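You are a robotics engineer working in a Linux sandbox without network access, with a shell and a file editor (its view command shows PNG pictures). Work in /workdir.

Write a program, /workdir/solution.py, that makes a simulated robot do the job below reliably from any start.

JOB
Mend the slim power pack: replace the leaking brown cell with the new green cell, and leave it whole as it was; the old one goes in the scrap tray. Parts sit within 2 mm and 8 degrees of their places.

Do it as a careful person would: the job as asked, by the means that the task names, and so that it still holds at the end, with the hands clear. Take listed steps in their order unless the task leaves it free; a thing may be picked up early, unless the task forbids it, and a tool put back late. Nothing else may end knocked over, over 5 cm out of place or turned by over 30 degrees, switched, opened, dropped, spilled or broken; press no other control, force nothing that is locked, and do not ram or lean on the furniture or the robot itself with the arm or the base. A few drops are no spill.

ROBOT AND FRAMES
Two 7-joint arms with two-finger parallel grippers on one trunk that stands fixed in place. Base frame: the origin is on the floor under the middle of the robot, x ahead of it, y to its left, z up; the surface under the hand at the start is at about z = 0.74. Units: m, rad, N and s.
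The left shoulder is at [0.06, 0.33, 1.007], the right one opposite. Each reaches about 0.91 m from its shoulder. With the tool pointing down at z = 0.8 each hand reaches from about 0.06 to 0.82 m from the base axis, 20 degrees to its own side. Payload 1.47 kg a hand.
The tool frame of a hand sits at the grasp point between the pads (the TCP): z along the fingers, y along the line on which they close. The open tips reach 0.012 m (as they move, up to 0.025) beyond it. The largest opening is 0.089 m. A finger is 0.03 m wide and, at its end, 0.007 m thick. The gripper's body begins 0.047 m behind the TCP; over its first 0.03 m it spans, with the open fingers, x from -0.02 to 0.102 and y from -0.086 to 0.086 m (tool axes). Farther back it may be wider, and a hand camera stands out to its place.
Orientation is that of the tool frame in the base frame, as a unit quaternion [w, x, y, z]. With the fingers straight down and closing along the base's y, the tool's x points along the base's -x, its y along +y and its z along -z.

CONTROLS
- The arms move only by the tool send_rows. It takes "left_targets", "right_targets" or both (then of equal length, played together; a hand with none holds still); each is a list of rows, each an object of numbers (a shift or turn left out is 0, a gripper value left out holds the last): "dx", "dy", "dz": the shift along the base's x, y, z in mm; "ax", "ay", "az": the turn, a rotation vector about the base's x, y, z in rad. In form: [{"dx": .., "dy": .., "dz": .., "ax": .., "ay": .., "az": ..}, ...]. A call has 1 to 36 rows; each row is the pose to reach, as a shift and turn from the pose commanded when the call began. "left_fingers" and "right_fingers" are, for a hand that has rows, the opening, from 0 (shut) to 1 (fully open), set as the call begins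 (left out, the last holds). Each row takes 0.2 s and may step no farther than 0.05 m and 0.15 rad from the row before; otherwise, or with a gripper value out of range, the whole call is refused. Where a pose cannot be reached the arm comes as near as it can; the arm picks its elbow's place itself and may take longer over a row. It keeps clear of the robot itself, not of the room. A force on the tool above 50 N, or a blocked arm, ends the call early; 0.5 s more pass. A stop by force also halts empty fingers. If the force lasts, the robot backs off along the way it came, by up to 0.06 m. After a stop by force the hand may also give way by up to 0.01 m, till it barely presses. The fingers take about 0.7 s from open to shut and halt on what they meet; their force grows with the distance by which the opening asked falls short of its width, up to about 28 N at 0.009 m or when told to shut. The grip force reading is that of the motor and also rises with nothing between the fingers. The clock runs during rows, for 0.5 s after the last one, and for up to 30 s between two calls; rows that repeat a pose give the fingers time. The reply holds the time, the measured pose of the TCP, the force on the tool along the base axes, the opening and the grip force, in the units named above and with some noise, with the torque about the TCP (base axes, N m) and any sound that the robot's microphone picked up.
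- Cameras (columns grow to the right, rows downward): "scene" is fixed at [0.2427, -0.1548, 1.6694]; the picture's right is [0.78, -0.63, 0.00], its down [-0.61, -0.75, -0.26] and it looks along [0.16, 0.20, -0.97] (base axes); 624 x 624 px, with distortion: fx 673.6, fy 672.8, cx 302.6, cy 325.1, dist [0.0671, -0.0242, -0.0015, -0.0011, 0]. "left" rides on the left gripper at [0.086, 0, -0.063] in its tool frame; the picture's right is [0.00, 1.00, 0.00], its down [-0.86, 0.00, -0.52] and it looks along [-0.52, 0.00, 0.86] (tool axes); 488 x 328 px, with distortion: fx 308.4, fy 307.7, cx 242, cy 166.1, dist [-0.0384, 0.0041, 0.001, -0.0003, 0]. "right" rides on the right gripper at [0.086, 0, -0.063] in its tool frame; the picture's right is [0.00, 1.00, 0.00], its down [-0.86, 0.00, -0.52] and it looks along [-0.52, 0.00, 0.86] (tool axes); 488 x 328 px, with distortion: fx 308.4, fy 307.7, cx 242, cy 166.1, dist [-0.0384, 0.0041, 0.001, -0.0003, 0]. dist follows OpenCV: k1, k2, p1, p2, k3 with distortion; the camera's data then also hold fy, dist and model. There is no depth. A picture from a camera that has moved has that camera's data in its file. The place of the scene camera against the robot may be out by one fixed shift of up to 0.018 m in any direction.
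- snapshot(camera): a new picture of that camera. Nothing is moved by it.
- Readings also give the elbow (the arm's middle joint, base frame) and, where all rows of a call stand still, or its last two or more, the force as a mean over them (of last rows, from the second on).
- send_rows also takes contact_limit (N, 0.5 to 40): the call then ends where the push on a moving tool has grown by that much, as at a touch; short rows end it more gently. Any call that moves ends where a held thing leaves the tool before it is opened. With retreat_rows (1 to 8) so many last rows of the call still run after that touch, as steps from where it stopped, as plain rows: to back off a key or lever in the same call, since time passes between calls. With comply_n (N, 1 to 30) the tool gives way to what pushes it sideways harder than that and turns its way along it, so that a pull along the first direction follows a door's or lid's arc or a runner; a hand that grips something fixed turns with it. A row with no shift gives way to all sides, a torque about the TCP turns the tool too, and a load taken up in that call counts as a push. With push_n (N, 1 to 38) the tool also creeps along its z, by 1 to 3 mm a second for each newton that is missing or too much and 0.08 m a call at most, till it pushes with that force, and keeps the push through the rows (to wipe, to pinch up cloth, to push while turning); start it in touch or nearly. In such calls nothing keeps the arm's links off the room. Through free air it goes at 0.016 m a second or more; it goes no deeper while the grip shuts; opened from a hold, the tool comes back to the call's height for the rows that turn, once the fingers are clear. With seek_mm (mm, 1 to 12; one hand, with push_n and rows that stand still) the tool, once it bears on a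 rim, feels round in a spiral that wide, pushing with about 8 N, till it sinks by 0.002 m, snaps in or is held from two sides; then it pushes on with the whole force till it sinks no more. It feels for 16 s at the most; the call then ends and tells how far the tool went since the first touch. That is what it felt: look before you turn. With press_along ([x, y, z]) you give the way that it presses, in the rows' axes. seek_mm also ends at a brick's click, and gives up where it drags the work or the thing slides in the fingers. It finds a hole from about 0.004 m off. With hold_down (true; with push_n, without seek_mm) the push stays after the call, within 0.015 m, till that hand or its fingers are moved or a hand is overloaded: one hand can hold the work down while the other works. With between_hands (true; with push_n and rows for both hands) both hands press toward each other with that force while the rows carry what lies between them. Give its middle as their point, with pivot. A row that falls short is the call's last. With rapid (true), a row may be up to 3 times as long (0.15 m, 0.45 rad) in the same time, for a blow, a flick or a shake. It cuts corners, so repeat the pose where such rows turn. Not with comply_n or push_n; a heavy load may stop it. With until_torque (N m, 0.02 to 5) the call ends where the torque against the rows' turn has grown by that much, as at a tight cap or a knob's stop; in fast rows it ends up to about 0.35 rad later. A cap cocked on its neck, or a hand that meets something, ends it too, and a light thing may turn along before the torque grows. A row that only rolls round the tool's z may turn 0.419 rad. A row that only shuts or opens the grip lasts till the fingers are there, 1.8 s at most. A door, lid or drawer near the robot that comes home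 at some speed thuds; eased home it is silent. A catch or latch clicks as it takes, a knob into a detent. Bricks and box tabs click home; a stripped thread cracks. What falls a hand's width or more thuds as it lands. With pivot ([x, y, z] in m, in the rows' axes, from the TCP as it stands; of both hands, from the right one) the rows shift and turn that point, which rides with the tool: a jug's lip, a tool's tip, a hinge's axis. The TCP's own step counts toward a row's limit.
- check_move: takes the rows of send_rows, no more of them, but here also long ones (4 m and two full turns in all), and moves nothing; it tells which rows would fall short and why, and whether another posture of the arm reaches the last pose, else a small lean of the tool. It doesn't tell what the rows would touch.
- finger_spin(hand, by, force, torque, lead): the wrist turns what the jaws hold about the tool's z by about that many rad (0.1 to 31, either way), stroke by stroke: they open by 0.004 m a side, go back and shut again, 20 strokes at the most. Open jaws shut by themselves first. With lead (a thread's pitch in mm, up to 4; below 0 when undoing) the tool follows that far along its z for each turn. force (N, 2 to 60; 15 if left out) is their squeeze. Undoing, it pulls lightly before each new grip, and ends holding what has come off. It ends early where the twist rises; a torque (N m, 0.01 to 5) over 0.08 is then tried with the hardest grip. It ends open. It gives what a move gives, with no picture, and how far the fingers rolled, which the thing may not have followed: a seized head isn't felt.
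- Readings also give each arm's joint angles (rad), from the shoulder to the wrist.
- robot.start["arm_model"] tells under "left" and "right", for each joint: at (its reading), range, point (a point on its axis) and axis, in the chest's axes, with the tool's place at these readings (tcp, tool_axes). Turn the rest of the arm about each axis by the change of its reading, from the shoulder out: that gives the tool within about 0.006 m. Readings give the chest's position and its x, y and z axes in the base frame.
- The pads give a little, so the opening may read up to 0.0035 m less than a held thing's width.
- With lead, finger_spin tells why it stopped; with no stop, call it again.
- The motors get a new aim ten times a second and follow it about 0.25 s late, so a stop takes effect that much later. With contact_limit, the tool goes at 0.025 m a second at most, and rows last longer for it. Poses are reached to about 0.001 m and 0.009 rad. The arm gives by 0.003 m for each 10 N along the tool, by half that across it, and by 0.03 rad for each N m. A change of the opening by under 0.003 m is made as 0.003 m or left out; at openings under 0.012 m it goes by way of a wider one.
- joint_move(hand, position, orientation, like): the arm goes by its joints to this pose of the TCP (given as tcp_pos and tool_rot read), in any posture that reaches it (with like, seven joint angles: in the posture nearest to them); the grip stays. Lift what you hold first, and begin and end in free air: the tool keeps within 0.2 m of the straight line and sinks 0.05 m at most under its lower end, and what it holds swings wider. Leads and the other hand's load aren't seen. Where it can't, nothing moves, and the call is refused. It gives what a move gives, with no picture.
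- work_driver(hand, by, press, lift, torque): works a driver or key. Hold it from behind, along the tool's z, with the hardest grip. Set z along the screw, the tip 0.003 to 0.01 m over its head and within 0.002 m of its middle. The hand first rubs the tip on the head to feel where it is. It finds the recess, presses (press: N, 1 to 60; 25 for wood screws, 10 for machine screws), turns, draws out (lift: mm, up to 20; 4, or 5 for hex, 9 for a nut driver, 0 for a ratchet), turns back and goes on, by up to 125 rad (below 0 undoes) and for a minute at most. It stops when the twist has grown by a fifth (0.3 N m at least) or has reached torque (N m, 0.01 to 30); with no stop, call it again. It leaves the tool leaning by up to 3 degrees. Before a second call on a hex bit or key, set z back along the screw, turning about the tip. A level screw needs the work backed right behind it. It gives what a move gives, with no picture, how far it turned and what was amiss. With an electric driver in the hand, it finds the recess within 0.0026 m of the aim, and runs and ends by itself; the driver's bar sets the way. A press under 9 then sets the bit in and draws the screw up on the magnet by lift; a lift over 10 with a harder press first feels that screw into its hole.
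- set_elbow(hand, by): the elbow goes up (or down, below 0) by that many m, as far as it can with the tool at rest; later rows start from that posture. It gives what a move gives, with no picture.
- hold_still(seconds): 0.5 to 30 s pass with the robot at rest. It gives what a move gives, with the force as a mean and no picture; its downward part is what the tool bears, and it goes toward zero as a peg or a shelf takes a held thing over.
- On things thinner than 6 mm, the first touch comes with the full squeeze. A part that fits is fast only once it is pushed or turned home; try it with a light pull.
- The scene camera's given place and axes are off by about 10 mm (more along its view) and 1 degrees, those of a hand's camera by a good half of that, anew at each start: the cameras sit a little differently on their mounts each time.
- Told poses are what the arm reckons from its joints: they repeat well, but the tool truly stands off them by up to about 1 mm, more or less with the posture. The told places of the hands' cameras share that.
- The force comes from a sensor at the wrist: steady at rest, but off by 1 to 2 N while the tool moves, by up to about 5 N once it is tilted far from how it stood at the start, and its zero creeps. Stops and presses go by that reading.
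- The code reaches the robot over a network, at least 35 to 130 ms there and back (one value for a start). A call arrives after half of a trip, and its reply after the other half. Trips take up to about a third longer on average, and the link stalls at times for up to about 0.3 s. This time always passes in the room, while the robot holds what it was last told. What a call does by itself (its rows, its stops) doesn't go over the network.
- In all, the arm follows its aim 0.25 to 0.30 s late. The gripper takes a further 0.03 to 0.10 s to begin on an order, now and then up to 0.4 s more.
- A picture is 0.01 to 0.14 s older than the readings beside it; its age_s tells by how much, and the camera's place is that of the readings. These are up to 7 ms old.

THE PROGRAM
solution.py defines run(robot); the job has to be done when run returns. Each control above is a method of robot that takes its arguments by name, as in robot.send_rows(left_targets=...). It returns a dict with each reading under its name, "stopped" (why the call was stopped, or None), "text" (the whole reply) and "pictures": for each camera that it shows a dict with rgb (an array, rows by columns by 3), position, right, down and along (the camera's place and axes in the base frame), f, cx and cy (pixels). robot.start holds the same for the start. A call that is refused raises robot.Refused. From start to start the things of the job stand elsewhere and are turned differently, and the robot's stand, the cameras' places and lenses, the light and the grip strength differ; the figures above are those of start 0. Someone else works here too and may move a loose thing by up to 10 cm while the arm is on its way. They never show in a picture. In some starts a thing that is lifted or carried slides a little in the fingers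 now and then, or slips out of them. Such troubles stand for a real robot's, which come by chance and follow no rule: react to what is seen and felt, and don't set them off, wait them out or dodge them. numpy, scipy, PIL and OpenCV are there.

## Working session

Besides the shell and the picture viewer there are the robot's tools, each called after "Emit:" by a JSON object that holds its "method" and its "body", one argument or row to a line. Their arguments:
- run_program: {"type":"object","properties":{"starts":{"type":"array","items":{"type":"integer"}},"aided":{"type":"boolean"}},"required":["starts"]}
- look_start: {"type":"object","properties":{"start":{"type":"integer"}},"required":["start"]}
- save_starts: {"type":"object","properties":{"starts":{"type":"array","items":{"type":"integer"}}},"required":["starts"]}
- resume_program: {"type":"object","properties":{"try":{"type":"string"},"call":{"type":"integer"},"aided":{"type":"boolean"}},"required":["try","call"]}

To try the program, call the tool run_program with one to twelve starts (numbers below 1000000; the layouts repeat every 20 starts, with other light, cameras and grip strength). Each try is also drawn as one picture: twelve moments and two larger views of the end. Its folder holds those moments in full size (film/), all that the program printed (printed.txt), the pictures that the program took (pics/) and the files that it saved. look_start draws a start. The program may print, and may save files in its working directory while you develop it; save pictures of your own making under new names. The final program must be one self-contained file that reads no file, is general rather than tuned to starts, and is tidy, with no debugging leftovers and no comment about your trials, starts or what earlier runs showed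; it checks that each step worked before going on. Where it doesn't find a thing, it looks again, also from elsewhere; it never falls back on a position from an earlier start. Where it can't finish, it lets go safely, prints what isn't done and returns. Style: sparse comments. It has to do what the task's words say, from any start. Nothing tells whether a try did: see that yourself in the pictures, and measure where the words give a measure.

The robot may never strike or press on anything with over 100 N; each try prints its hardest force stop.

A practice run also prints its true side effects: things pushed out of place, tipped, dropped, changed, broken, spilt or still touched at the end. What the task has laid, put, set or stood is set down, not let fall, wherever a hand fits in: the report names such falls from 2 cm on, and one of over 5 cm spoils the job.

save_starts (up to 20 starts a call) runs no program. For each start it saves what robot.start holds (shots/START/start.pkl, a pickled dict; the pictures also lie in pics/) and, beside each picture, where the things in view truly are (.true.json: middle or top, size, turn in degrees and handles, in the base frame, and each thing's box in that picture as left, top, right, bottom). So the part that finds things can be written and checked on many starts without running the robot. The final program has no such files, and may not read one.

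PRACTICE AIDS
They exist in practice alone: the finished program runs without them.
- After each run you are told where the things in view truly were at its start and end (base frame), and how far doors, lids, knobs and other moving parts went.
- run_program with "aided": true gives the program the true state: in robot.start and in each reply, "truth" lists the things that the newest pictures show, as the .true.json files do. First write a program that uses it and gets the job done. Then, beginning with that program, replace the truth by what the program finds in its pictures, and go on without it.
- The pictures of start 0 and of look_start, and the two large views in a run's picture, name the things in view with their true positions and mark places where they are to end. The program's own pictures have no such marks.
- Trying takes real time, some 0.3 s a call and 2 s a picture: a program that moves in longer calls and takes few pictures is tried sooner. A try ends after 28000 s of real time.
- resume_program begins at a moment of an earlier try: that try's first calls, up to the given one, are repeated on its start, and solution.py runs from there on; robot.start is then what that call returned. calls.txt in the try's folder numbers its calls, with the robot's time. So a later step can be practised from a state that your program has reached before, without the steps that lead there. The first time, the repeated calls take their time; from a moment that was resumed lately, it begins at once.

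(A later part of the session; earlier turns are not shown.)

```bash
cd /workdir; cat dev/build.sh; cat dev/cb.sh; wc -l dev/p1.py dev/p2.py solution.py; cat dev/p1.py
```

```text
#!/bin/bash
cd /workdir
if [ "$1" = final ]; then cat dev/p1.py dev/p2.py | grep -v '#DBG' | sed -E "s/look\(('[^']*'( \+ [a-z.]+)?)\)/look()/g; s/def look\(self, tag=''\)/def look(self)/" > solution.py; else cat dev/p1.py dev/p2.py > solution.py; fi
python -m py_compile solution.py && wc -l solution.py
#!/bin/bash
cd /workdir; dev/build.sh >/dev/null; echo "$1" >> solution.py; cat dev/chaos.py >> solution.py; python -m py_compile solution.py
   505 dev/p1.py
   901 dev/p2.py
  1406 solution.py
  2812 total
"""Replace the power pack's leaking cell. The left hand does the work; the right one holds the pack."""
import pickle, time  #DBG
from contextlib import suppress
from itertools import chain

import cv2
import numpy as np
from numpy.linalg import inv, norm
from scipy.optimize import least_squares
from scipy.spatial.transform import Rotation

MM = 0.001
DEG = np.pi / 180
LOG = []  #DBG
def note(*a): LOG.append(' '.join(str(np.round(np.float64(x), 1).tolist()).replace(',', '') if isinstance(x, (np.ndarray, float, np.floating)) else str(x) for x in a))  #DBG
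def six(T): return np.r_[T[:3, 3] / MM, rotvec(T) / DEG]  #DBG


class Trouble(Exception):
    """A step that did not work."""


class OutOfReach(Trouble):
    """A place that the arm cannot get to from its present posture."""


# Poses are 4 x 4 matrices.

def shift(x=0.0, y=0.0, z=0.0):
    T = np.eye(4)
    T[:3, 3] = x, y, z
    return T


def turn(x=0.0, y=0.0, z=0.0):
    T = np.eye(4)
    T[:3, :3] = Rotation.from_rotvec([x, y, z]).as_matrix()
    return T


def axes(xyz):
    T = np.eye(4)
    T[:3, :3] = np.transpose(xyz)
    return T


def flat(x, y, z, yaw):
    return shift(x, y, z) @ turn(z=yaw)


def nudge(v):
    return shift(*v[:3]) @ turn(*v[3:6])


def at_height(T, z):
    return shift(z=z - T[2, 3]) @ T


def apply(T, points):
    return np.asarray(points, float) @ T[:3, :3].T + T[:3, 3]


def rotvec(T):
    return Rotation.from_matrix(T[:3, :3]).as_rotvec()


def yaw_of(T):
    return np.arctan2(-T[0, 1], T[1, 1])


def level(T):
    return flat(*T[:3, 3], yaw_of(T))


def wrap(angle):
    return (angle + np.pi) % (2 * np.pi) - np.pi


def near(A, B, distance, angle):
    return norm(A[:3, 3] - B[:3, 3]) < distance and norm(rotvec(inv(A) @ B)) < angle


def within(points, pose, half):
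    """Which points lie over a rectangle of these half sides."""
    return (abs(apply(inv(level(pose)), points)[..., :2]) < half).all(-1)


def tip_reach(gap):
    """How far the finger tips stand beyond the TCP at this opening."""
    return np.sqrt(0.055 ** 2 - (gap / 2 - 0.0085) ** 2) - 0.0296


def leaning(angle):
    """Fingers down, camera toward +x, the hand leaning back toward -x."""
    return turn(y=-angle) @ turn(x=np.pi)


def slant(gap):
    """The working pose, given for the pads' low corner: it clears the pack's posts and the camera looks straight down."""
    return leaning(30 * DEG) @ shift(0.0138, 0, 0.0006 - tip_reach(gap))


TABLE = 0.740
OPEN = 0.089
LENS = shift(0.0863, 0, -0.0632) @ turn(y=-31.13 * DEG) @ turn(z=np.pi / 2)

# The pack's frame lies on the table under its middle, with x toward the white head.
PACK_TOP = 27 * MM
PACK_HALF = np.array([60, 27]) * MM
MARKS = np.array([[31, -12.6, 27], [31, 12.6, 27]] + [[51.1, y, 27] for y in (-9, -3, 3, 9)]) * MM

# Weights of red, green and blue.
DARK = np.float32([-1, -1, -1]) / 3
GREEN = np.float32([-0.7, 1, -0.3])
WARM = np.float32([0.7, 0, -0.7])
YELLOW = np.float32([0.3, 0.5, -0.8])


def blur(image, sigma):
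    return cv2.GaussianBlur(image, (0, 0), sigma)


def sample(image, uv, outside=cv2.BORDER_REPLICATE):
    uv = np.float32(uv)
    grid = uv if uv.ndim == 3 else uv[None]
    values = cv2.remap(image, grid[..., 0], grid[..., 1], cv2.INTER_LINEAR, borderMode=outside)
    return values if uv.ndim == 3 else values[0]


def mesh(xs, ys, z):
    x, y = np.meshgrid(xs, ys)
    return np.stack([x, y, np.full_like(x, z, float)], -1)


class Shot:
    """A picture of the working hand's camera, scaled so that the bare table reads 1 in each colour."""

    def __init__(self, picture, tool, gap, lens):
        self.tool, self.gap = tool, gap
        self.focal = np.array([picture["f"], picture["fy"]])
        self.centre = np.array([picture["cx"], picture["cy"]])
        self.dist = np.array(picture["dist"], float)
        rgb = np.float32(picture["rgb"]) + 1
        grey = rgb.mean(2)
        lit = grey > 0.6 * np.median(grey)
        self.image = np.float32(rgb / np.median(rgb[lit] / grey[lit, None], 0) / np.median(grey[lit]))
        self.mount(lens)

    def mount(self, lens):
        self.eye = self.tool @ lens
        self.frame = np.pad(np.ones(np.subtract(self.image.shape[:2], 4), np.float32), 2)
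        self.clear = self.frame.copy()
        section = ((-0.5, 0), (8, 0), (13, -14), (18, -50), (-0.5, -50))
        for side in (-1, 1):
            finger = [[x, side * (self.gap / 2 + y * MM), tip_reach(self.gap) + z * MM]
                      for x in (-0.0155, 0.017) for y, z in section]
            corners = np.int32(self.pixels(apply(self.tool, finger)).round())
            cv2.fillConvexPoly(self.clear, cv2.convexHull(corners), 0)

    def pixels(self, points, eye=None):
        eye = self.eye if eye is None else eye
        p = (points - eye[:3, 3]) @ eye[:3, :3]
        x, y = np.moveaxis((p[..., :2] / np.maximum(p[..., 2:], MM)).clip(-2, 2), -1, 0)
        k1, k2, p1, p2, k3 = self.dist
        r = x * x + y * y
        g = 1 + r * (k1 + r * (k2 + r * k3))
        return self.centre + self.focal * np.stack([x * g + 2 * p1 * x * y + p2 * (r + 2 * x * x),
                                                    y * g + p1 * (r + 2 * y * y) + 2 * p2 * x * y], -1)

    def points(self, uv, z):
        xy = cv2.undistortPoints((np.reshape(uv, (-1, 1, 2)) - self.centre) / self.focal, np.eye(3), self.dist)[:, 0]
        rays = np.c_[xy, np.ones(len(xy))] @ self.eye[:3, :3].T
        return self.eye[:3, 3] + rays * (z - self.eye[2, 3]) / np.minimum(rays[:, 2:], -0.3)

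    def scale(self, z):
        """Pixels to the millimetre at this height."""
        return self.focal[0] * MM / (self.eye[2, 3] - z)

    def colours(self, points):
        return sample(self.image, self.pixels(points))

    def sees(self, points):
        uv = self.pixels(points)
        between = abs(apply(inv(self.tool), points)[..., 1]) < self.gap / 2 + 0.6 * MM
        clear, frame = (sample(mask, uv, cv2.BORDER_CONSTANT) for mask in (self.clear, self.frame))
        return np.where(between, frame, clear) > 0.99

    def edges(self, pose, lines, colour, reach, least):
        """Where, across each expected edge, the colour falls most steeply from inside to outside."""
        uv, ahead, out = (self.pixels(apply(pose, lines[0] + step * MM)) for step in (0, lines[1], lines[2]))
        normal = (ahead - uv)[:, ::-1] * [1, -1] / np.maximum(norm(ahead - uv, axis=1, keepdims=True), 1e-9)
        normal *= np.sign(((out - uv) * normal).sum(1, keepdims=True))
        steps = np.arange(-reach - 1, reach + 1.1, 0.5)
        profile = sample(blur(self.image @ colour, 0.8), uv[:, None] + normal[:, None] * steps[:, None])
        fall = profile[:, :-2] - profile[:, 2:]
        best = (fall * (1 - 0.4 * (steps[1:-1] / reach) ** 2))[:, 1:-1].argmax(1) + 1
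        a, b, c = (fall[np.arange(len(best)), best + i] for i in (-1, 0, 1))
        offset = steps[best + 1] + 0.25 * ((a - c) / np.minimum(a + c - 2 * b, -1e-6)).clip(-2, 2)
        return uv + normal * offset[:, None], normal, (b > least) & (abs(offset) < reach - 0.25)


def outline(segments, spacing=1.5):
    """Points, directions and outward directions along segments (start, end, outward) given in mm."""
    rows = []
    for start, end, outward in segments:
        length = norm(np.subtract(end, start))
        for point in np.linspace(start, end, int(length / spacing) + 2):
            rows.append([point * MM, np.subtract(end, start) / length, outward])
    return np.moveaxis(np.array(rows, float), 1, 0)


def box_sides(eye, x, y, height, corner, inset=0):
    """A box's outline as seen from the eye: the foot of each side that shows, else its top edge."""
    segments, beyond = [], 3 + inset * eye[2] / height
    for s in (-1, 1):
        u, z = (x - inset, -height) if s * eye[0] > x + beyond else (x, 0)
        segments.append(((s * u, corner - y, z), (s * u, y - corner, z), (s, 0, 0)))
        v, z = (y - inset, -height) if s * eye[1] > y + beyond else (y, 0)
        segments.append(((corner - x, s * v, z), (x - corner, s * v, z), (0, s, 0)))
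    return segments


def cell_sides(eye, start, end):
    across = np.array([0, eye[2], -eye[1]]) / np.hypot(eye[1], eye[2])
    return [(s * 8 * across + [start, 0, 0], s * 8 * across + [end, 0, 0], s * across) for s in (-1, 1)]


def cell_ring(eye, x, outward):
    angles = np.arctan2(eye[1], eye[2]) + np.array([-0.75, -0.25, 0.25, 0.75])
    ring = [(x, 8 * np.sin(a), 8 * np.cos(a)) for a in angles]
    return [(a, b, (outward, 0, 0)) for a, b in zip(ring, ring[1:])]


# A shape gives, for an eye in the thing's own frame (mm), its outlines with their colours and least contrasts.

def cover_shape(eye):
    return [(outline(box_sides(eye, 43, 27, 18, 3), 2.5), DARK, 0.018)]


def tray_shape(eye):
    return [(outline(box_sides(eye, 55, 40, 30, 8, 2.5), 3), YELLOW, 0.04)]


def clamp_shape(eye):
    segments = []
    for s in (-1, 1):
        ends, sides = (-3 if s * eye[1] > 26 else -0.5), (-3 if s * eye[0] > 17 else -0.5)
        segments.append(((-7.5, 20.1 * s, ends), (7.5, 20.1 * s, ends), (0, s, 0)))
        segments.append(((21.25 * s, -3, -4.5), (21.25 * s, 3, -4.5), (s, 0, 0)))
        for t in (-1, 1):
            segments.append(((11 * s, 6.5 * t, sides), (11 * s, 16.5 * t, sides), (s, 0, 0)))
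            segments.append(((14 * s, 4.45 * t, -4.3), (19 * s, 4.45 * t, -4.3), (0, t, 0)))
    return [(outline(segments, 1.2), WARM, 0.04)]


def new_cell_shape(eye):
    return [(outline(cell_sides(eye, -30, 16) + cell_ring(eye, -32, -1) + cell_ring(eye, 18.5, 1)), GREEN, 0.025),
            (outline(cell_sides(eye, 21, 29) + cell_ring(eye, 31.5, 1)), WARM, 0.04)]


def old_cell_shape(eye):
    return [(outline(cell_sides(eye, -30, 29) + cell_ring(eye, -32, -1) + cell_ring(eye, 31.5, 1)), WARM, 0.015)]


def looks_right(shot, shape, pose):
    """Whether the inside of a matched outline has the thing's own colour."""
    xs, ys = {tray_shape: ([-45, -20, 0, 20, 45], [-37.5, 37.5]), cover_shape: (range(-36, 37, 6), range(-20, 21, 5)),
              clamp_shape: (range(-8, 9, 4), range(-16, 17, 4))}.get(shape, (range(-28, 5, 2), [-5, 0, 5]))
    points = apply(pose, mesh(xs, ys, 0).reshape(-1, 3) * MM)
    r, g, b = shot.colours(points[shot.sees(points)]).T if shot.sees(points).any() else np.zeros((3, 1))
    right = {tray_shape: b < 0.55 * g, new_cell_shape: g > 1.2 * r, clamp_shape: r > 1.45 * g,
             cover_shape: (r < 1.08 * b) & (g < 1.08 * b)}.get(shape, (r > 1.1 * g) & (r < 1.1) & (b > 0.45 * g))
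    return right.mean() > (0.9 if shape is cover_shape else 0.5)


FINGER = np.array([[(16.2, 47.8, 9.75), (16.2, 50.4, 9.75), (1, 0, 1)],
                   [(13.2, 44.4, 10.8), (-9.8, 44.4, 10.8), (0, -1, 1)],
                   [(-14.2, 44.4, 5.7), (-14.2, 44.4, -8.3), (-1, -1, 0)],
                   [(16.2, 51.3, 8.2), (16.2, 51.3, -0.3), (1, 1, 0)]])
OPEN_FINGERS = outline(np.r_[FINGER, FINGER * [1, -1, 1]], 1.6)


def solve(misses, start, spread, slack):
    """Least squares that discounts misses well over slack pixels and keeps each unknown within about its spread."""
    def errors(v):
        miss = misses(v)
        return np.r_[miss / (1 + (miss / slack) ** 2) ** 0.33, v / spread]

    return least_squares(errors, start, x_scale=MM, max_nfev=30).x


def fit(shots, shape, pose, spread, reaches=(8, 4, 2.5)):
    """Pull a shape onto the pictures' edges, straying by about spread (mm, degrees). Gives the pose and the share that fits."""
    spread = np.multiply(spread, [MM] * 3 + [DEG] * 3)
    v = np.zeros(6)
    for reach in reaches:
        now, matches, expected = pose @ nudge(v), [], 0
        for shot in shots:
            groups = [(lines[0], *shot.edges(now, lines, colour, reach, least))
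                      for lines, colour, least in shape(apply(inv(now), shot.eye[:3, 3]) / MM)]
            points, uv, normal, found = map(np.concatenate, zip(*groups))
            visible = shot.sees(apply(now, points))
            expected += max(visible.sum(), 0.5 * len(points))
            matches.append((shot, points[found & visible], uv[found & visible], normal[found & visible]))

        def misses(v):
            moved = pose @ nudge(v)
            return np.concatenate([((shot.pixels(apply(moved, points)) - uv) * normal).sum(1) for shot, points, uv, normal in matches])

        v = solve(misses, v, spread, reach / 5)
    return pose @ nudge(v), (abs(misses(v)) < 1.2).sum() / expected


def candidates(shot, shape, z, allowed, count=7):
    """The likeliest flat poses of a shape anywhere in the picture."""
    pitch = 2 * MM
    h, w = shot.image.shape[:2]
    seen = shot.points([[0, 0], [w, 0], [0, h], [w, h]], z)
    grid = mesh(*(np.arange(seen[:, i].min() - 0.02, seen[:, i].max() + 0.02, pitch) for i in (0, 1)), z)
    uv = shot.pixels(grid)
    view = sample(blur(shot.image, max(0.6, shot.scale(z))), uv)
    valid = cv2.erode(sample(shot.clear, uv, cv2.BORDER_CONSTANT), np.ones((3, 3)))
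    groups = []
    for lines, colour, least in shape(np.array([0, 0, 1000.0])):
        slope = np.stack(np.gradient(view @ colour)[::-1], -1) * valid[..., None]
        slope /= norm(slope, axis=2, keepdims=True) + 1.5 * least
        groups.append((lines, blur(slope, 0.9)))
    total = sum(len(lines[0]) for lines, _ in groups)
    radius = int(max(norm(lines[0], axis=1).max() for lines, _ in groups) / pitch) + 1
    yaws = np.arange(0, 360, 5) * DEG
    scores = np.zeros((len(yaws), *valid.shape), np.float32)
    for score, yaw in zip(scores, yaws):
        for lines, slope in groups:
            u, v = (apply(turn(z=yaw), lines[0])[:, :2] / pitch + radius).round().astype(int).T
            kernel = np.zeros((2 * radius + 1, 2 * radius + 1, 2), np.float32)
            np.add.at(kernel, (v, u), -apply(turn(z=yaw), lines[2])[:, :2] / total)
            for i in (0, 1):
                score += cv2.filter2D(slope[..., i], -1, kernel[..., i], borderType=cv2.BORDER_CONSTANT)
    best = scores.max(0) * allowed(grid)
    poses = []
    while len(poses) < count and best.max() > 0.15:
        v, u = np.unravel_index(best.argmax(), best.shape)
        poses.append(flat(*grid[v, u], yaws[scores[:, v, u].argmax()]))
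        cv2.circle(best, (int(u), int(v)), 6, 0, -1)
    return poses


def spot(shot, point, colour, radius):
    """The centre, in pixels, of a small coloured mark on white near the point."""
    uv = shot.pixels(point)
    offsets = np.moveaxis(np.mgrid[-1.3:1.31:0.1, -1.3:1.31:0.1], 0, -1)
    far = norm(offsets, axis=2)
    offsets *= max(2.2, radius * shot.scale(point[2]))
    for _ in range(5):
        patch = sample(shot.image, uv + offsets)
        white = np.median(patch[(far > 1) & (far < 1.3)], 0)
        ink = (patch / white - 1) @ np.float32(colour) * (far < 1)
        if ink.max() < 0.08 or white.min() < 0.7:
            return None
        ink = np.maximum(ink - 0.25 * ink.max(), 0)
        uv = uv + np.tensordot(ink, offsets) / ink.sum()
    return uv if sample(shot.clear, [uv], cv2.BORDER_CONSTANT)[0] > 0.99 else None


def marks_seen(shot, pack):
    """Which of the head's two crosses and four lamps show, and where."""
    looks = [((0.5, -1, -0.3), 3.6)] * 2 + [((-1, -0.3, 0.5), 2.4)] * 4
    found = [spot(shot, point, *look) for point, look in zip(apply(pack, MARKS), looks)]
    index = np.flatnonzero([uv is not None for uv in found])
    return index, np.reshape([found[i] for i in index], (-1, 2))


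def fit_pack(shot, pack):
    for count, tolerance in ((2, 6 * MM), (6, 1.5 * MM)):
        index, uv = marks_seen(shot, pack)
        if list(index[:2]) != [0, 1]:
            return None
        seen, marks = shot.points(uv[:count], pack[2, 3] + PACK_TOP), MARKS[index[:count]]
        good = norm(seen - apply(pack, marks), axis=1) < tolerance
        if not good[:2].all():
            return None
        seen, marks = seen[good] @ [1, 1j, 0], marks[good] @ [1, 1j, 0]
        yaw = np.angle(np.vdot(marks - marks.mean(), seen - seen.mean()))
        origin = seen.mean() - marks.mean() * np.exp(1j * yaw)
        pack = flat(origin.real, origin.imag, pack[2, 3], yaw)
    return pack


def find_pack(shot, table, allowed):
    """The pack's pose, from two red crosses on a head that is whiter than all round it."""
    r, g, b = np.moveaxis(shot.image, 2, 0)
    scale = shot.scale(table + PACK_TOP)
    red = (r - (g + b) / 2) / (blur(g, 2 * scale) + 0.1)
    red = blur(red, 1.2 * scale) - blur(red, 3 * scale)
    v, u = np.nonzero((red == cv2.dilate(red, np.ones((7, 7)))) & (red > 0.025) & (blur(b, 3 * scale) > 0.65))
    order = np.argsort(-red[v, u])[:40]
    if len(order) < 2:
        return None
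    places = shot.points(np.c_[u, v][order], table + PACK_TOP)
    places = places[allowed(places)]
    head = np.array([[x, y, 27] for x in (38, 45) for y in (-21, -7, 7, 21)]) * MM
    around = np.array([[x, s * y, 27] for x, y in ((44, 39), (15, 12.5), (70, 12.5)) for s in (-1, 1)]) * MM
    best, pack = 0.1, None
    for a in places:
        for b in places[abs(norm(places - a, axis=1) - 0.0252) < 0.003]:
            pose = flat(*(a + b)[:2] / 2, table, np.arctan2(a[0] - b[0], b[1] - a[1])) @ shift(-MARKS[0, 0])
            white = np.sort(shot.colours(apply(pose, head)).min(1))[1]
            score = 1 - np.sort(shot.colours(apply(pose, around)).min(1))[-3] / white
            fitted = fit_pack(shot, pose) if white > 0.8 and score > best else None
            if fitted is not None and len(marks_seen(shot, fitted)[0]) > 3:
                best, pack = score, fitted
    return pack


def finger_edges(shots, lens, reach):
    """The open fingers' edges, from those pictures that have something plain and light behind them."""
    seen = []
    for shot in shots:
        shot.mount(lens)
        uv, normal, found = shot.edges(shot.tool, OPEN_FINGERS, DARK, reach, 0.07)
        behind = sample(shot.image, uv + 3 * normal)
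        found &= (behind.min(1) > 0.6) & (np.ptp(behind, axis=1) < 0.2) & (sample(shot.frame, uv, cv2.BORDER_CONSTANT) > 0.99)
        seen.append(np.where(found[:, None], uv, np.nan))
    found = np.isfinite(seen)[..., 0].any(0)
    return OPEN_FINGERS[0][found], np.nanmedian(np.array(seen)[:, found], 0), normal[found]


def calibrate(shots, views=(), pack=np.eye(4)):
    """The camera's true place on the hand, from the open fingers and from views (shot, indices, pixels) of the pack's marks."""
    pixels = shots[0].pixels
    backdrop = blur(np.max([shot.image.min(2) for shot in shots], 0).clip(0, 0.9), 1)
    offsets = np.moveaxis(np.mgrid[-14:15, -14:15, -26:27:2], 0, -1).reshape(-1, 1, 3) * MM
    outside, inside = (sample(backdrop, pixels(OPEN_FINGERS[0] + s * OPEN_FINGERS[2] - offsets @ LENS[:3, :3].T, LENS))
                       for s in (MM, -MM))
    v = np.r_[offsets[(outside - inside).mean(1).argmax(), 0], np.zeros(7)]
    spread = np.array([6, 6, 8, 10, 10, 10, 50, 50, 0.7, 200]) * MM
    for reach in (6, 3, 3):
        points, uv, normal = finger_edges(shots, LENS @ nudge(v), reach)

        def misses(v):
            lens, moved = LENS @ nudge(v), pack @ flat(*v[6:])
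            marks = [(pixels(apply(moved, MARKS[i]), shot.tool @ lens) - seen).ravel() for shot, i, seen in views]
            return np.concatenate([2 * ((pixels(points, lens) - uv) * normal).sum(1), *marks])

        v = solve(misses, v, 3 * spread, reach / 4)
    both = min((points[:, 1] > 0).sum(), (points[:, 1] < 0).sum()) > 9
    miss = np.percentile(abs(misses(v)), 85) if both else np.inf
    note('calib', v / MM, 'miss x100', miss * 100, len(points), len(views))  #DBG
    return LENS @ nudge(v), pack @ flat(*v[6:]), miss


class Bench:
    """A map of the bare table, and the leaflet that stands at its far side."""
    PITCH = 2 * MM

    def __init__(self, shots, table):
        self.grid = mesh(np.arange(0.1, 0.85, self.PITCH), np.arange(-0.5, 0.56, self.PITCH), table)
        self.seen, self.free = np.any([self.read(shot) for shot in shots], 0)
        self.leaflet = self.find_leaflet()

    def read(self, shot):
        uv = shot.pixels(self.grid)
        view = np.log(sample(blur(shot.image, 1.1 * shot.scale(self.grid[0, 0, 2])), uv))
        seen = cv2.erode(sample(shot.clear, uv, cv2.BORDER_CONSTANT), np.ones((5, 5))) > 0.99
        grey = view.mean(2)
        plain = seen & (np.hypot(*np.gradient(grey)) < 0.035) & (np.ptp(view, axis=2) < 0.25) & (grey > -0.7)
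        count, labels, stats, _ = cv2.connectedComponentsWithStats(cv2.erode(np.uint8(plain), np.ones((3, 3))))
        wide = [i for i in range(1, count) if stats[i, 4] > 2000 and abs(np.median(grey[labels == i])) < 0.22]
        return seen, cv2.dilate(np.uint8(np.isin(labels, wide)), np.ones((3, 3))) > 0

    def cells(self, points):
        return (points[..., :2] - self.grid[0, 0, :2]) / self.PITCH

    def find_leaflet(self):
        """The middle of the leaflet's foot: a long straight border of the bare table. Its x points into the leaflet."""
        free = np.float32(self.free)
        taken = np.float32(self.seen & ~self.free)
        best, pose = 0.15, flat(0.75, 0, self.grid[0, 0, 2], 0)
        for yaw in np.arange(-30, 31) * DEG:
            strip = apply(flat(0.62, 0, self.grid[0, 0, 2], yaw), mesh(np.arange(-0.2, 0.2, 0.002), np.arange(-0.45, 0.45, 0.005), 0))
            before, beyond = (sample(m, self.cells(strip), cv2.BORDER_CONSTANT) for m in (free, taken))
            border = before[:, :-6] * beyond[:, 3:-3] * beyond[:, 6:] - 0.2 * before[:, 6:]
            score = cv2.blur(border, (3, 84), borderType=cv2.BORDER_CONSTANT)
            v, u = np.unravel_index(score.argmax(), score.shape)
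            if score[v, u] > best:
                best, pose = score[v, u], flat(*strip[v, u + 4], yaw)
        note('leaflet', pose[:2, 3] / MM, yaw_of(pose) / DEG, best * 100)  #DBG
        return pose

    def open_table(self, points):
        x, y, _ = np.moveaxis(apply(inv(self.leaflet), points), -1, 0)
        return ((x < 0) | (abs(y) > 0.24)) & (abs(points[..., 1]) < 0.47) & (points[..., 0] < 0.8)

    def is_free(self, points):
        return self.open_table(points).all() and sample(np.float32(self.free), self.cells(points), cv2.BORDER_CONSTANT).min() > 0.4

    def clearance(self, tools, gap):
        """The least distance of the hand from the leaflet over these poses."""
        wide = 0.03 + gap / 2
        balls = np.array([[0, s * y, z, r] for s in (-1, 1) for y, z, r in ((gap / 2, 0.008, 0.022), (wide, -0.05, 0.025))]
                         + [[0.094, 0, -0.079, 0.023], [0.005, 0, -0.09, 0.052]]
                         + [[0, 0, z, 0.05] for z in (-0.15, -0.2, -0.25, -0.29)])
        x, y, z = np.concatenate([apply(inv(self.leaflet) @ T, balls[:, :3]) for T in tools]).T
        face = z * np.sin(28 * DEG) - x * np.cos(28 * DEG)
        return (np.max([face, abs(y) - 0.23, z - 0.27], 0) - np.tile(balls[:, 3], len(tools))).min()
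```

```bash
cd /workdir; sed -n 1,430p dev/p2.py
```

```text
class Part:
    """A loose thing. In mm: its origin's height when it lies on the table, half its footprint,
    where the pads' low corner takes it, its width there, and its place in the pack."""

    def __init__(self, name, shape, height, half, grip=(0, 0, 0), width=0, seat=None):
        self.name, self.shape = name, shape
        self.height, self.width = height * MM, width * MM
        self.half, self.grip = np.multiply(half, MM), shift(*np.multiply(grip, MM))
        self.seat = None if seat is None else shift(*np.multiply(seat, MM))
        self.pose, self.seated = None, seat is not None
        self.begun = self.snapped = False
        self.misses = self.tries = 0

    @property
    def is_cell(self):
        return self.width < 0.02

    def upright(self, pose):
        """The same pose, less any roll of a cell about its axis."""
        x, y, z = pose[:3, 0]
        return flat(*pose[:3, 3], np.arctan2(y, x)) @ turn(y=-np.arcsin(z)) if self.is_cell else pose


HEAD_GRIP = shift(0.047, 0, 0.019) @ leaning(-29 * DEG) @ shift(z=-0.0215)
HOLDER_HOME = flat(0.30, -0.50, 1.06, -90 * DEG) @ leaning(-25 * DEG)
EASY_POSTURE = np.array([0.8, 0.4, 0, 1.6, 0, 1.2, 0])
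UP = np.array([0, 0, 1.0])
HALF_TURN = turn(z=np.pi)
WRIST = (0, 0, -0.247)
CARRY = 0.036


def raised(T, by, up=UP):
    return shift(*by * up) @ T


def heading(tool):
    return wrap(yaw_of(tool) + np.pi)


class Arm:
    def __init__(self, job, name):
        self.job, self.name = job, name
        self.side = 1 if name == "left" else -1
        self.aim = self.pose

    def read(self, key):
        return self.job.state[f"{self.name}_{key}"]

    @property
    def pose(self):
        w, x, y, z = self.read("tool_rot")
        return shift(*self.read("tcp_pos")) @ turn(*Rotation.from_quat([x, y, z, w]).as_rotvec())

    @property
    def gap(self):
        return self.read("finger_gap")

    def bearing(self, T):
        x, y, _ = apply(T, WRIST)
        return np.arctan2(y - 0.33 * self.side, x - 0.06)

    def strain(self, T):
        """How far this pose puts the wrist outside the region where the arm moves freely."""
        x, y, _ = apply(T, WRIST)
        radius = np.hypot(y - 0.33 * self.side, x - 0.06)
        return max(0, 0.33 - radius, radius - 0.6, 0.3 - np.hypot(x, y))

    def path(self, goals, step, swing, laps=None):
        """Poses through the goals, with so many extra laps about the vertical on each leg, and the wrist's roll at the end."""
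        poses, here, roll = [], self.aim, self.read("joint angles")[6]
        for goal, lap in zip(goals, laps or [0] * len(goals)):
            spin = wrap(yaw_of(goal) - yaw_of(here)) + 2 * np.pi * lap
            roll += self.side * (spin - wrap(self.bearing(goal) - self.bearing(here)))
            tip = rotvec(inv(turn(z=spin) @ here) @ goal)
            move = goal[:3, 3] - here[:3, 3]
            count = int(max(norm(move) / step, (abs(spin) + norm(tip)) / swing)) + 1
            for s in np.arange(1, count + 1) / count:
                poses.append(shift(*s * move) @ here @ turn(*here[2, :3] * s * spin) @ turn(*s * tip))
            here = goal
        return poses, roll

    def rows(self, poses):
        rows, last = [], np.zeros(3)
        for T in poses:
            r = rotvec(T @ inv(self.aim))
            other = r * (1 - 2 * np.pi / max(norm(r), 1e-9))
            last = other if norm(other - last) < norm(r - last) else r
            values = np.r_[(T[:3, 3] - self.aim[:3, 3]) / MM, last]
            rows.append(dict(zip(("dx", "dy", "dz", "ax", "ay", "az"), map(float, values))))
        return {f"{self.name}_targets": rows}

    def at_hub(self, T):
        """The same pose in the middle of the table, where the hand can turn any way."""
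        return shift(0.42 - T[0, 3], 0.05 * self.side - T[1, 3]) @ T

    def pose_at(self, joints):
        model = self.job.robot.start["arm_model"][self.name]
        T = shift(*self.job.state["chest position"]) @ axes(self.job.state["chest axes"])
        for angle, at, point, axis in zip(joints, model["at"], model["point"], model["axis"]):
            T = T @ shift(*point) @ turn(*np.multiply(axis, angle - at)) @ shift(*np.negative(point))
        return T @ shift(*model["tcp"]) @ axes(model["tool_axes"])

    def unwind(self):
        """Go by the joints to an easy posture, turning them back while the upper arm and the wrist are straight."""
        self.go(at_height(self.aim, max(self.aim[2, 3], self.job.table + 0.16)))
        now = np.array(self.read("joint angles"))
        stages = [now, *(np.where([1, 0, 1, 0, 1, 0, 1], q, [0, 0, 0, 2.3, 0, 0, 0]) for q in (now, EASY_POSTURE)), EASY_POSTURE]
        for joints in np.concatenate([np.linspace(a, b, 4)[1:] for a, b in zip(stages, stages[1:])]):
            goal = self.pose_at(joints)
            if goal[2, 3] < self.job.table + 0.1 or self.job.bench and self.job.bench.clearance([goal], OPEN) < 0:
                note('skip', joints)  #DBG
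                continue
            x, y, z, w = Rotation.from_matrix(goal[:3, :3]).as_quat().tolist()
            with suppress(self.job.robot.Refused):
                self.job.state = self.job.robot.joint_move(hand=self.name, position=goal[:3, 3].tolist(),
                                                           orientation=[w, x, y, z], like=joints.tolist())
            note('  unwinding', joints, np.array(self.read("joint angles")), self.pose[:3, 3] / MM)  #DBG
        note('unwound', now, np.array(self.read("joint angles")))  #DBG
        self.aim = self.pose

    def route(self, goal, *then):
        """Goals and laps that lead over the things to the goal and on, clear of the leaflet and the joints' stops, or None."""
        bench, top = self.job.bench, max(self.aim[2, 3], goal[2, 3])
        start, end = at_height(self.aim, top), at_height(goal, top)
        ways = [([start], [end, goal, *then])]
        if bench:
            back = shift(*-0.09 * bench.leaflet[:3, 0])
            ways.append(([start, back @ start], [back @ end, end, goal, *then]))
            ways.append(([start, self.at_hub(start)], [self.at_hub(end), end, goal, *then]))
        options, allowed = [], max(self.strain(start), self.strain(end)) + 0.02
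        for rank, (before, after) in enumerate(ways):
            for lap in (0, -1, 1):
                laps = [0] * len(before) + [lap] + [0] * (len(after) - 1)
                poses, roll = self.path(before + after, 0.04, 0.2, laps)
                if abs(roll) > 3.7 or bench and bench.clearance(poses, 0.066) < min(0.005, bench.clearance([self.aim], 0.066) - MM):
                    continue
                strain = max(allowed, *map(self.strain, poses)) - allowed
                options.append(((round(abs(roll) + 0.9 * abs(lap), 3), rank + 80 * strain), before + after, laps))
        for _, goals, laps in sorted(options, key=lambda option: option[0]):
            text = self.job.robot.check_move(**self.rows(self.path(goals, 0.3, 0.7, laps)[0]))["text"]
            if "every row is in reach" in text:
                if len(goals) - len(then) > 3 or any(laps): note('detour', len(goals) - len(then), laps)  #DBG
                return goals[:len(goals) - len(then)], laps
            note('no route', laps, text[:130].replace('\n', ' '))  #DBG
        return None

    def go(self, *goals, gap=None, step=0.04, rest=1, laps=None, **how):
        """Move through the goals; gives the reason if the move was cut short."""
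        poses = self.path(goals, step, 0.13, laps)[0] or [self.aim]
        poses += poses[-1:] * rest
        if gap is not None:
            how[f"{self.name}_fingers"] = float(min(1, gap / OPEN))
        for i in range(0, len(poses), 30):
            reply = self.job.send(**self.rows(poses[i:i + 30]), **how)
            self.aim = poses[i:i + 30][-1]
            if reply["stopped"] or "out of reach" in reply["text"]:
                note(" stop", self.name, (reply["stopped"] or "out of reach").split("): ")[-1][:95].replace('the force on the tool changed by as much as was asked; the commanded pose now lies on the row', 'touch'), np.array(self.read('ft_force')))  #DBG
                self.aim = self.pose
                return reply["stopped"] or "out of reach"
        # The joints stop a little at random, so only part of a small miss is a lasting error.
        miss = inv(self.aim) @ self.pose
        if goals and norm(miss[:3, 3]) > 0.0015: note(' miss', self.name, six(miss))  #DBG
        if goals and rest and norm(self.read("ft_force")) < 4:
            self.aim = self.aim @ nudge((0.35 if norm(miss[:3, 3]) < 3 * MM else 1) * np.r_[miss[:3, 3], rotvec(miss)])
        return None

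    def reach(self, goal, *then, **how):
        """Travel to the goal, if it and the poses that are to follow are in reach."""
        route = self.route(goal, *then)
        stop = route and self.go(*route[0], laps=route[1], rest=2, **how)
        if stop:
            raise (OutOfReach if "reach" in stop or "blocked" in stop else Trouble)(f"the {self.name} hand was stopped on its way")
        return route is not None

    def travel(self, goal, *then, **how):
        if not self.reach(goal, *then, **how):
            raise OutOfReach(f"the place is out of the {self.name} hand's reach")

    def settle(self, goal):
        for _ in range(4):
            if self.go(goal, rest=2) or near(self.pose, goal, 0.7 * MM, 0.7 * DEG):
                break

    def fingers(self, gap):
        self.go(gap=gap, rest=3)

    def lower(self, goal, slow=0.005, limit=3.0, up=UP):
        """Feel down to the goal, the last stretch slowly; gives how far above it the hand stopped."""
        if (self.aim - goal)[:3, 3] @ up < slow + MM or not self.go(raised(goal, slow, up), step=3 * MM, contact_limit=limit):
            self.go(goal, step=MM, contact_limit=limit)
        return (self.pose - goal)[:3, 3] @ up


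class Job:
    def __init__(self, robot):
        self.robot, self.state, self.sounds = robot, robot.start, []
        self.hand, self.holder = Arm(self, "left"), Arm(self, "right")
        self.lens, self.table, self.bench, self.pack = LENS, TABLE, None, None
        self.open_shots = []
        self.holding = self.working = self.slid = False
        self.held = self.taken = self.in_hand = self.place = None
        self.cover = Part("cover", cover_shape, 20, (43, 27), (-6, 0, -13.5), 54, (-17, 0, 27))
        self.clamp = Part("clamp", clamp_shape, 11.3, (21, 20), (-3.5, 0, -7.5), 40, (-16.5, 0, 24))
        self.old = Part("old cell", old_cell_shape, 8, (33, 8), (-4, 0, -4.5), 16)
        self.new = Part("new cell", new_cell_shape, 8, (33, 8), (-4, 0, -4.5), 16)
        self.tray = Part("tray", tray_shape, 30, (55, 40))
        self.dump = []  #DBG

    def send(self, **call):
        self.state = self.robot.send_rows(**call)
        for arm in (self.hand, self.holder):
            if f"{arm.name}_targets" not in call and not near(arm.aim, arm.pose, 5 * MM, 3 * DEG):
                arm.aim = arm.pose
        self.sounds += [line for line in self.state["text"].splitlines() if line.startswith("heard")]
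        if 'heard' in self.state['text']: note('  ', self.sounds[-1])  #DBG
        return self.state

    def look(self, tag=''):
        reply = self.robot.snapshot(camera="left")
        self.truth = reply.get('truth')  #DBG
        self.dump.append(dict(tag=tag, pic=reply['pictures']['left'], tool=self.hand.pose, gap=self.hand.gap, lens=self.lens, pack=self.pack, truth=self.truth, held=self.held and self.held.name, in_hand=self.in_hand, taken=self.taken))  #DBG
        note('#%d' % (len(self.dump) - 1), tag, 't', self.state['t'], 'gap', self.hand.gap / MM, 'q357', np.array(self.hand.read('joint angles'))[[2, 4, 6]])  #DBG
        return Shot(reply["pictures"]["left"], self.hand.pose, self.hand.gap, self.lens)

    def err(self, name, pose):  #DBG
        key, dz = {'cover': ('cell cover', 10), 'clamp': ('cell clamp', 5.7), 'old cell': ('leaking brown cell', 0), 'new cell': ('green cell', 0), 'tray': ('scrap tray', 15), 'pack': ('slim power pack', -13.5)}[name]  #DBG
        t = [t for t in self.truth or [] if t['name'] == key]  #DBG
        if not t or pose is None: return ''  #DBG
        t.sort(key=lambda t: norm(np.array(t['centre']) - pose[:3, 3]))  #DBG
        return 'err %s tilt %s' % (six(inv(flat(*t[0]['centre'], t[0]['yaw'] * DEG) @ shift(z=dz * MM)) @ pose)[[0, 1, 2, 5]].round(1).tolist(), t[0].get('tilt'))  #DBG

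    # Finding

    def survey(self):
        shots = []
        for y in (0.34, 0.17, 0, -0.17):
            if any(self.hand.reach(flat(x, y, TABLE + 0.23, -90 * DEG) @ slant(OPEN), gap=OPEN) for x in (0.46, 0.40)):
                shots.append(self.look('survey'))
        return shots

    def views_round(self, place):
        """Pictures of a place and its surroundings, from low down while something is carried, else of the whole table too."""
        self.free_pack()
        if place is not None:
            height = self.carry_height() if self.held else self.table + 0.14
            for x, y in ((0, 0), (0.09, 0), (-0.09, 0), (0, 0.11), (0, -0.11)):
                spots = [flat(*place[:2, 3], height, yaw) @ shift(x - 0.055, y) for yaw in (heading(self.hand.aim), -90 * DEG)]
                if any(self.hand.reach(spot @ slant(self.hand.gap), gap=None if self.held else OPEN) for spot in spots):
                    yield self.look('round')
        if self.held is None:
            yield from self.survey()

    def is_other_cell(self, pose):
        if self.new.seat is None:
            return False
        x, y, _ = (inv(self.pack @ shift(y=-2 * self.new.seat[1, 3]) @ self.new.seat) @ pose)[:3, 3]
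        return abs(x) < 0.02 and abs(y) < 0.007 and abs(wrap(yaw_of(pose) - yaw_of(self.pack))) < 6 * DEG

    def search(self, part, shots):
        """The best match of a part in these pictures, if there is a good one."""
        best, found = 0.62, None
        for shot in shots:
            for pose in candidates(shot, part.shape, self.table + part.height, self.bench.open_table):
                pose, share = fit([shot], part.shape, pose, (5, 5, 0.5 if part is self.tray else 6, 0.3, 0.3, 6))
                if share > best and looks_right(shot, part.shape, pose) and not (part is self.new and self.is_other_cell(pose)):
                    best, found = share, level(pose)
        if found is not None and part is self.cover and found[:3, 0] @ part.pose[:3, 0] < 0:
            found = found @ HALF_TURN
        note('search', part.name, best * 100, self.err(part.name, found))  #DBG
        return found

    def find(self, part, shots=()):
        for shot in chain(shots, self.views_round(part.pose)):
            pose = self.search(part, [shot])
            if pose is not None:
                part.pose = pose
                return
        raise Trouble(f"the {part.name} was not found")

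    def see_pack(self, shot):
        """Update the pack's pose from a picture; tells whether it is still about where it was."""
        pack = fit_pack(shot, self.pack)
        if pack is None:
            pack = find_pack(shot, self.table, self.bench.open_table)
        if pack is None:
            return False
        note('  pack', six(inv(self.pack) @ pack)[[0, 1, 5]], len(marks_seen(shot, pack)[0]), self.err('pack', pack))  #DBG
        stayed, self.pack = near(pack, self.pack, 5 * MM, 5 * DEG), pack
        return stayed

    def find_the_pack(self):
        for shot in self.views_round(None if self.pack is None else self.pack @ shift(0.04)):
            pack = find_pack(shot, self.table, self.bench.open_table)
            if pack is not None:
                self.pack = pack
                return
        raise Trouble("the pack was not found")

    def check_pack(self, tag=''):
        """A picture in which the pack shows where it was expected."""
        shot = self.look(tag)
        expected = self.pack
        if not self.see_pack(shot):
            if self.pack is expected:
                self.find_the_pack()
            raise Trouble("the pack has moved")
        return shot

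    def is_bare(self, pose, half, *ignored):
        """Whether a rectangle of the table is clear of all but the ignored things."""
        patch = apply(pose, mesh(*(np.linspace(-h, h, int(h / 0.0015)) for h in half), 0))
        things = [(part.pose, part.half) for part in (self.cover, self.clamp, self.old, self.new, self.tray)
                  if part.pose is not None and not (part.seated or self.on_pack(part) or part in ignored)]
        if "pack" not in ignored:
            things.append((self.pack, PACK_HALF))
        return self.bench.is_free(patch) and not any(within(patch, T, size + 4 * MM).any() for T, size in things)

    def on_pack(self, part):
        x, y, z = (inv(self.pack) @ part.pose)[:3, 3]
        return abs(x) < 0.075 and abs(y) < 0.04 and z > part.height + 2.5 * MM

    def off_seat(self, part):
        """How far a part is from its seat: sideways, upward, and in angle."""
        off = inv(self.pack @ part.seat) @ part.pose
        if part is self.clamp and off[0, 0] < 0:
            off = off @ HALF_TURN
        return norm(off[:2, 3]), off[2, 3], norm(rotvec(part.upright(off)))

    def opening(self, part):
        if not part.is_cell:
            return part.width + (0.012, 0.006)[part.misses % 2]
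        return part.width + (2.2 * MM if self.on_pack(part) else (0.010, 0.004)[part.misses % 2])

    def is_keyed(self, part):
        """Whether a part has to go back a certain way round."""
        return part in (self.new, self.cover)

    def ways(self, part):
        """The turns of the hand against a part with which it may take it, best first."""
        plain = abs(wrap(yaw_of(part.pose) - yaw_of(self.pack))) < 90 * DEG
        return [np.eye(4), HALF_TURN] if self.is_keyed(part) or plain else [HALF_TURN, np.eye(4)]

    def pinpoint(self, part, shots):
        """The pose of a part that may lie high or tilted, from two pictures; None if it is not there."""
        ray = shots[0].eye[:3, 3] - part.pose[:3, 3]
        rises = [self.table + part.height + z - part.pose[2, 3] for z in (0, 0.008, 0.016, 0.024)]
        moves = [(0, 0, 0)] + [ray * rise / ray[2] for rise in rises] + [(0, 0, rise) for rise in rises[1:3]]
        starts = [shift(*move) @ part.pose @ shift(x) for x in (0, -0.007, 0.007) for move in moves]
        if not part.is_cell:
            leaning_on = at_height(level(part.pose), self.table + part.height + 0.008)
            starts += [leaning_on @ shift(y=s * y) @ turn(x=-s * 32 * DEG) for s in (-1, 1) for y in (0, 0.007)]
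        best, found = 0.55, None
        for start in starts:
            pose, share = fit(shots, part.shape, start, (6, 6, 5, 0.1 if part.is_cell else 5, 5, 8), (12, 6, 3, 2.5))
            if share > best and looks_right(shots[0], part.shape, pose) and not (part is self.new and self.is_other_cell(pose)):
                best, found = share, part.upright(pose)
            if best > 0.85:
                break
        if found is not None: note('  pinpoint', part.name, 'share', best * 100, 'z', (found[2, 3] - self.table - part.height) / MM, 'tilt', rotvec(inv(level(found)) @ found)[:2] / DEG, self.err(part.name, found))  #DBG
        if found is not None and near(found, at_height(level(found), self.table + part.height), 2 * MM, 5 * DEG):
            found = fit(shots, part.shape, at_height(level(found), self.table + part.height), (3, 3, 0.3, 0.05, 0.05, 3), (4, 2.5))[0]
        return found

    def locate(self, part):
        """Measure where a loose part lies, ending above it; gives the turn of the hand against it."""
        if part.seated:
            part.pose, part.seated = self.pack @ part.seat, False
        for _ in range(4):
            if part.pose is None:
                self.find(part)
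            self.free_pack()
            for way in self.ways(part):
                grip = level(part.pose) @ way @ part.grip @ slant(part.width)
                aside = level(part.pose) @ way @ shift(-0.035, 0.03 * np.sign(heading(grip) + 1e-9), 0.065) @ slant(OPEN)
                self.rise()
                if self.hand.reach(aside, raised(grip, 0.04), grip, gap=OPEN):
                    break
            else:
                raise OutOfReach(f"the {part.name} is out of reach")
            shots = [self.look('aside ' + part.name)]
            self.hand.go(level(part.pose) @ way @ shift(-0.012, 0, 0.035) @ slant(OPEN), gap=part.width + 0.03, rest=3)
            shots.append(self.look('above ' + part.name))
            if norm((part.pose - self.pack)[:2, 3]) < 0.07:
                any(self.see_pack(shot) for shot in shots[::-1])
            pose = self.pinpoint(part, shots)
            if pose is None:
                self.find(part, shots[::-1])
                continue
            expected, part.pose = part.pose, pose
            if near(level(pose), level(expected), 0.015, 15 * DEG):
                return way
        raise Trouble(f"the {part.name} could not be made out")

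    # Handling

    def carry_height(self):
        return self.table + CARRY + self.held.height

    def rise(self):
        """Take the empty hand straight up, over everything on the table."""
        if self.hand.aim[2, 3] < self.table + 0.085:
            self.hand.go(at_height(self.hand.aim, self.table + 0.09), step=0.015)

    def hold_pack(self):
        if self.holding:
            return
        self.rise()
        self.hand.travel(self.pack @ shift(-0.035, 0, 0.06) @ slant(OPEN), gap=0.066)
        self.check_pack('before holder')
        grip = self.pack @ HEAD_GRIP
        self.holder.travel(self.pack @ shift(0.04, 0, 0.16) @ HEAD_GRIP, raised(grip, 0.03), grip, gap=0.066)
        self.holder.go(raised(grip, 0.03), rest=2)
        self.check_pack('holder above')
        grip = self.pack @ HEAD_GRIP
        self.holder.settle(raised(grip, 0.025))
        if self.holder.lower(grip, 0.002) > 3 * MM:
            raise Trouble("the holding hand met something")
        self.holder.fingers(0)
        note('holder gap', self.holder.gap / MM, np.array(self.holder.read('ft_force')))  #DBG
        if abs(self.holder.gap - 0.053) > 0.004:
            raise Trouble("the holding hand missed the pack")
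        self.holding = True

    def free_pack(self):
        if self.holder.aim[2, 3] < self.table + 0.15:
            self.holder.fingers(0.066)
            self.holding = False
```

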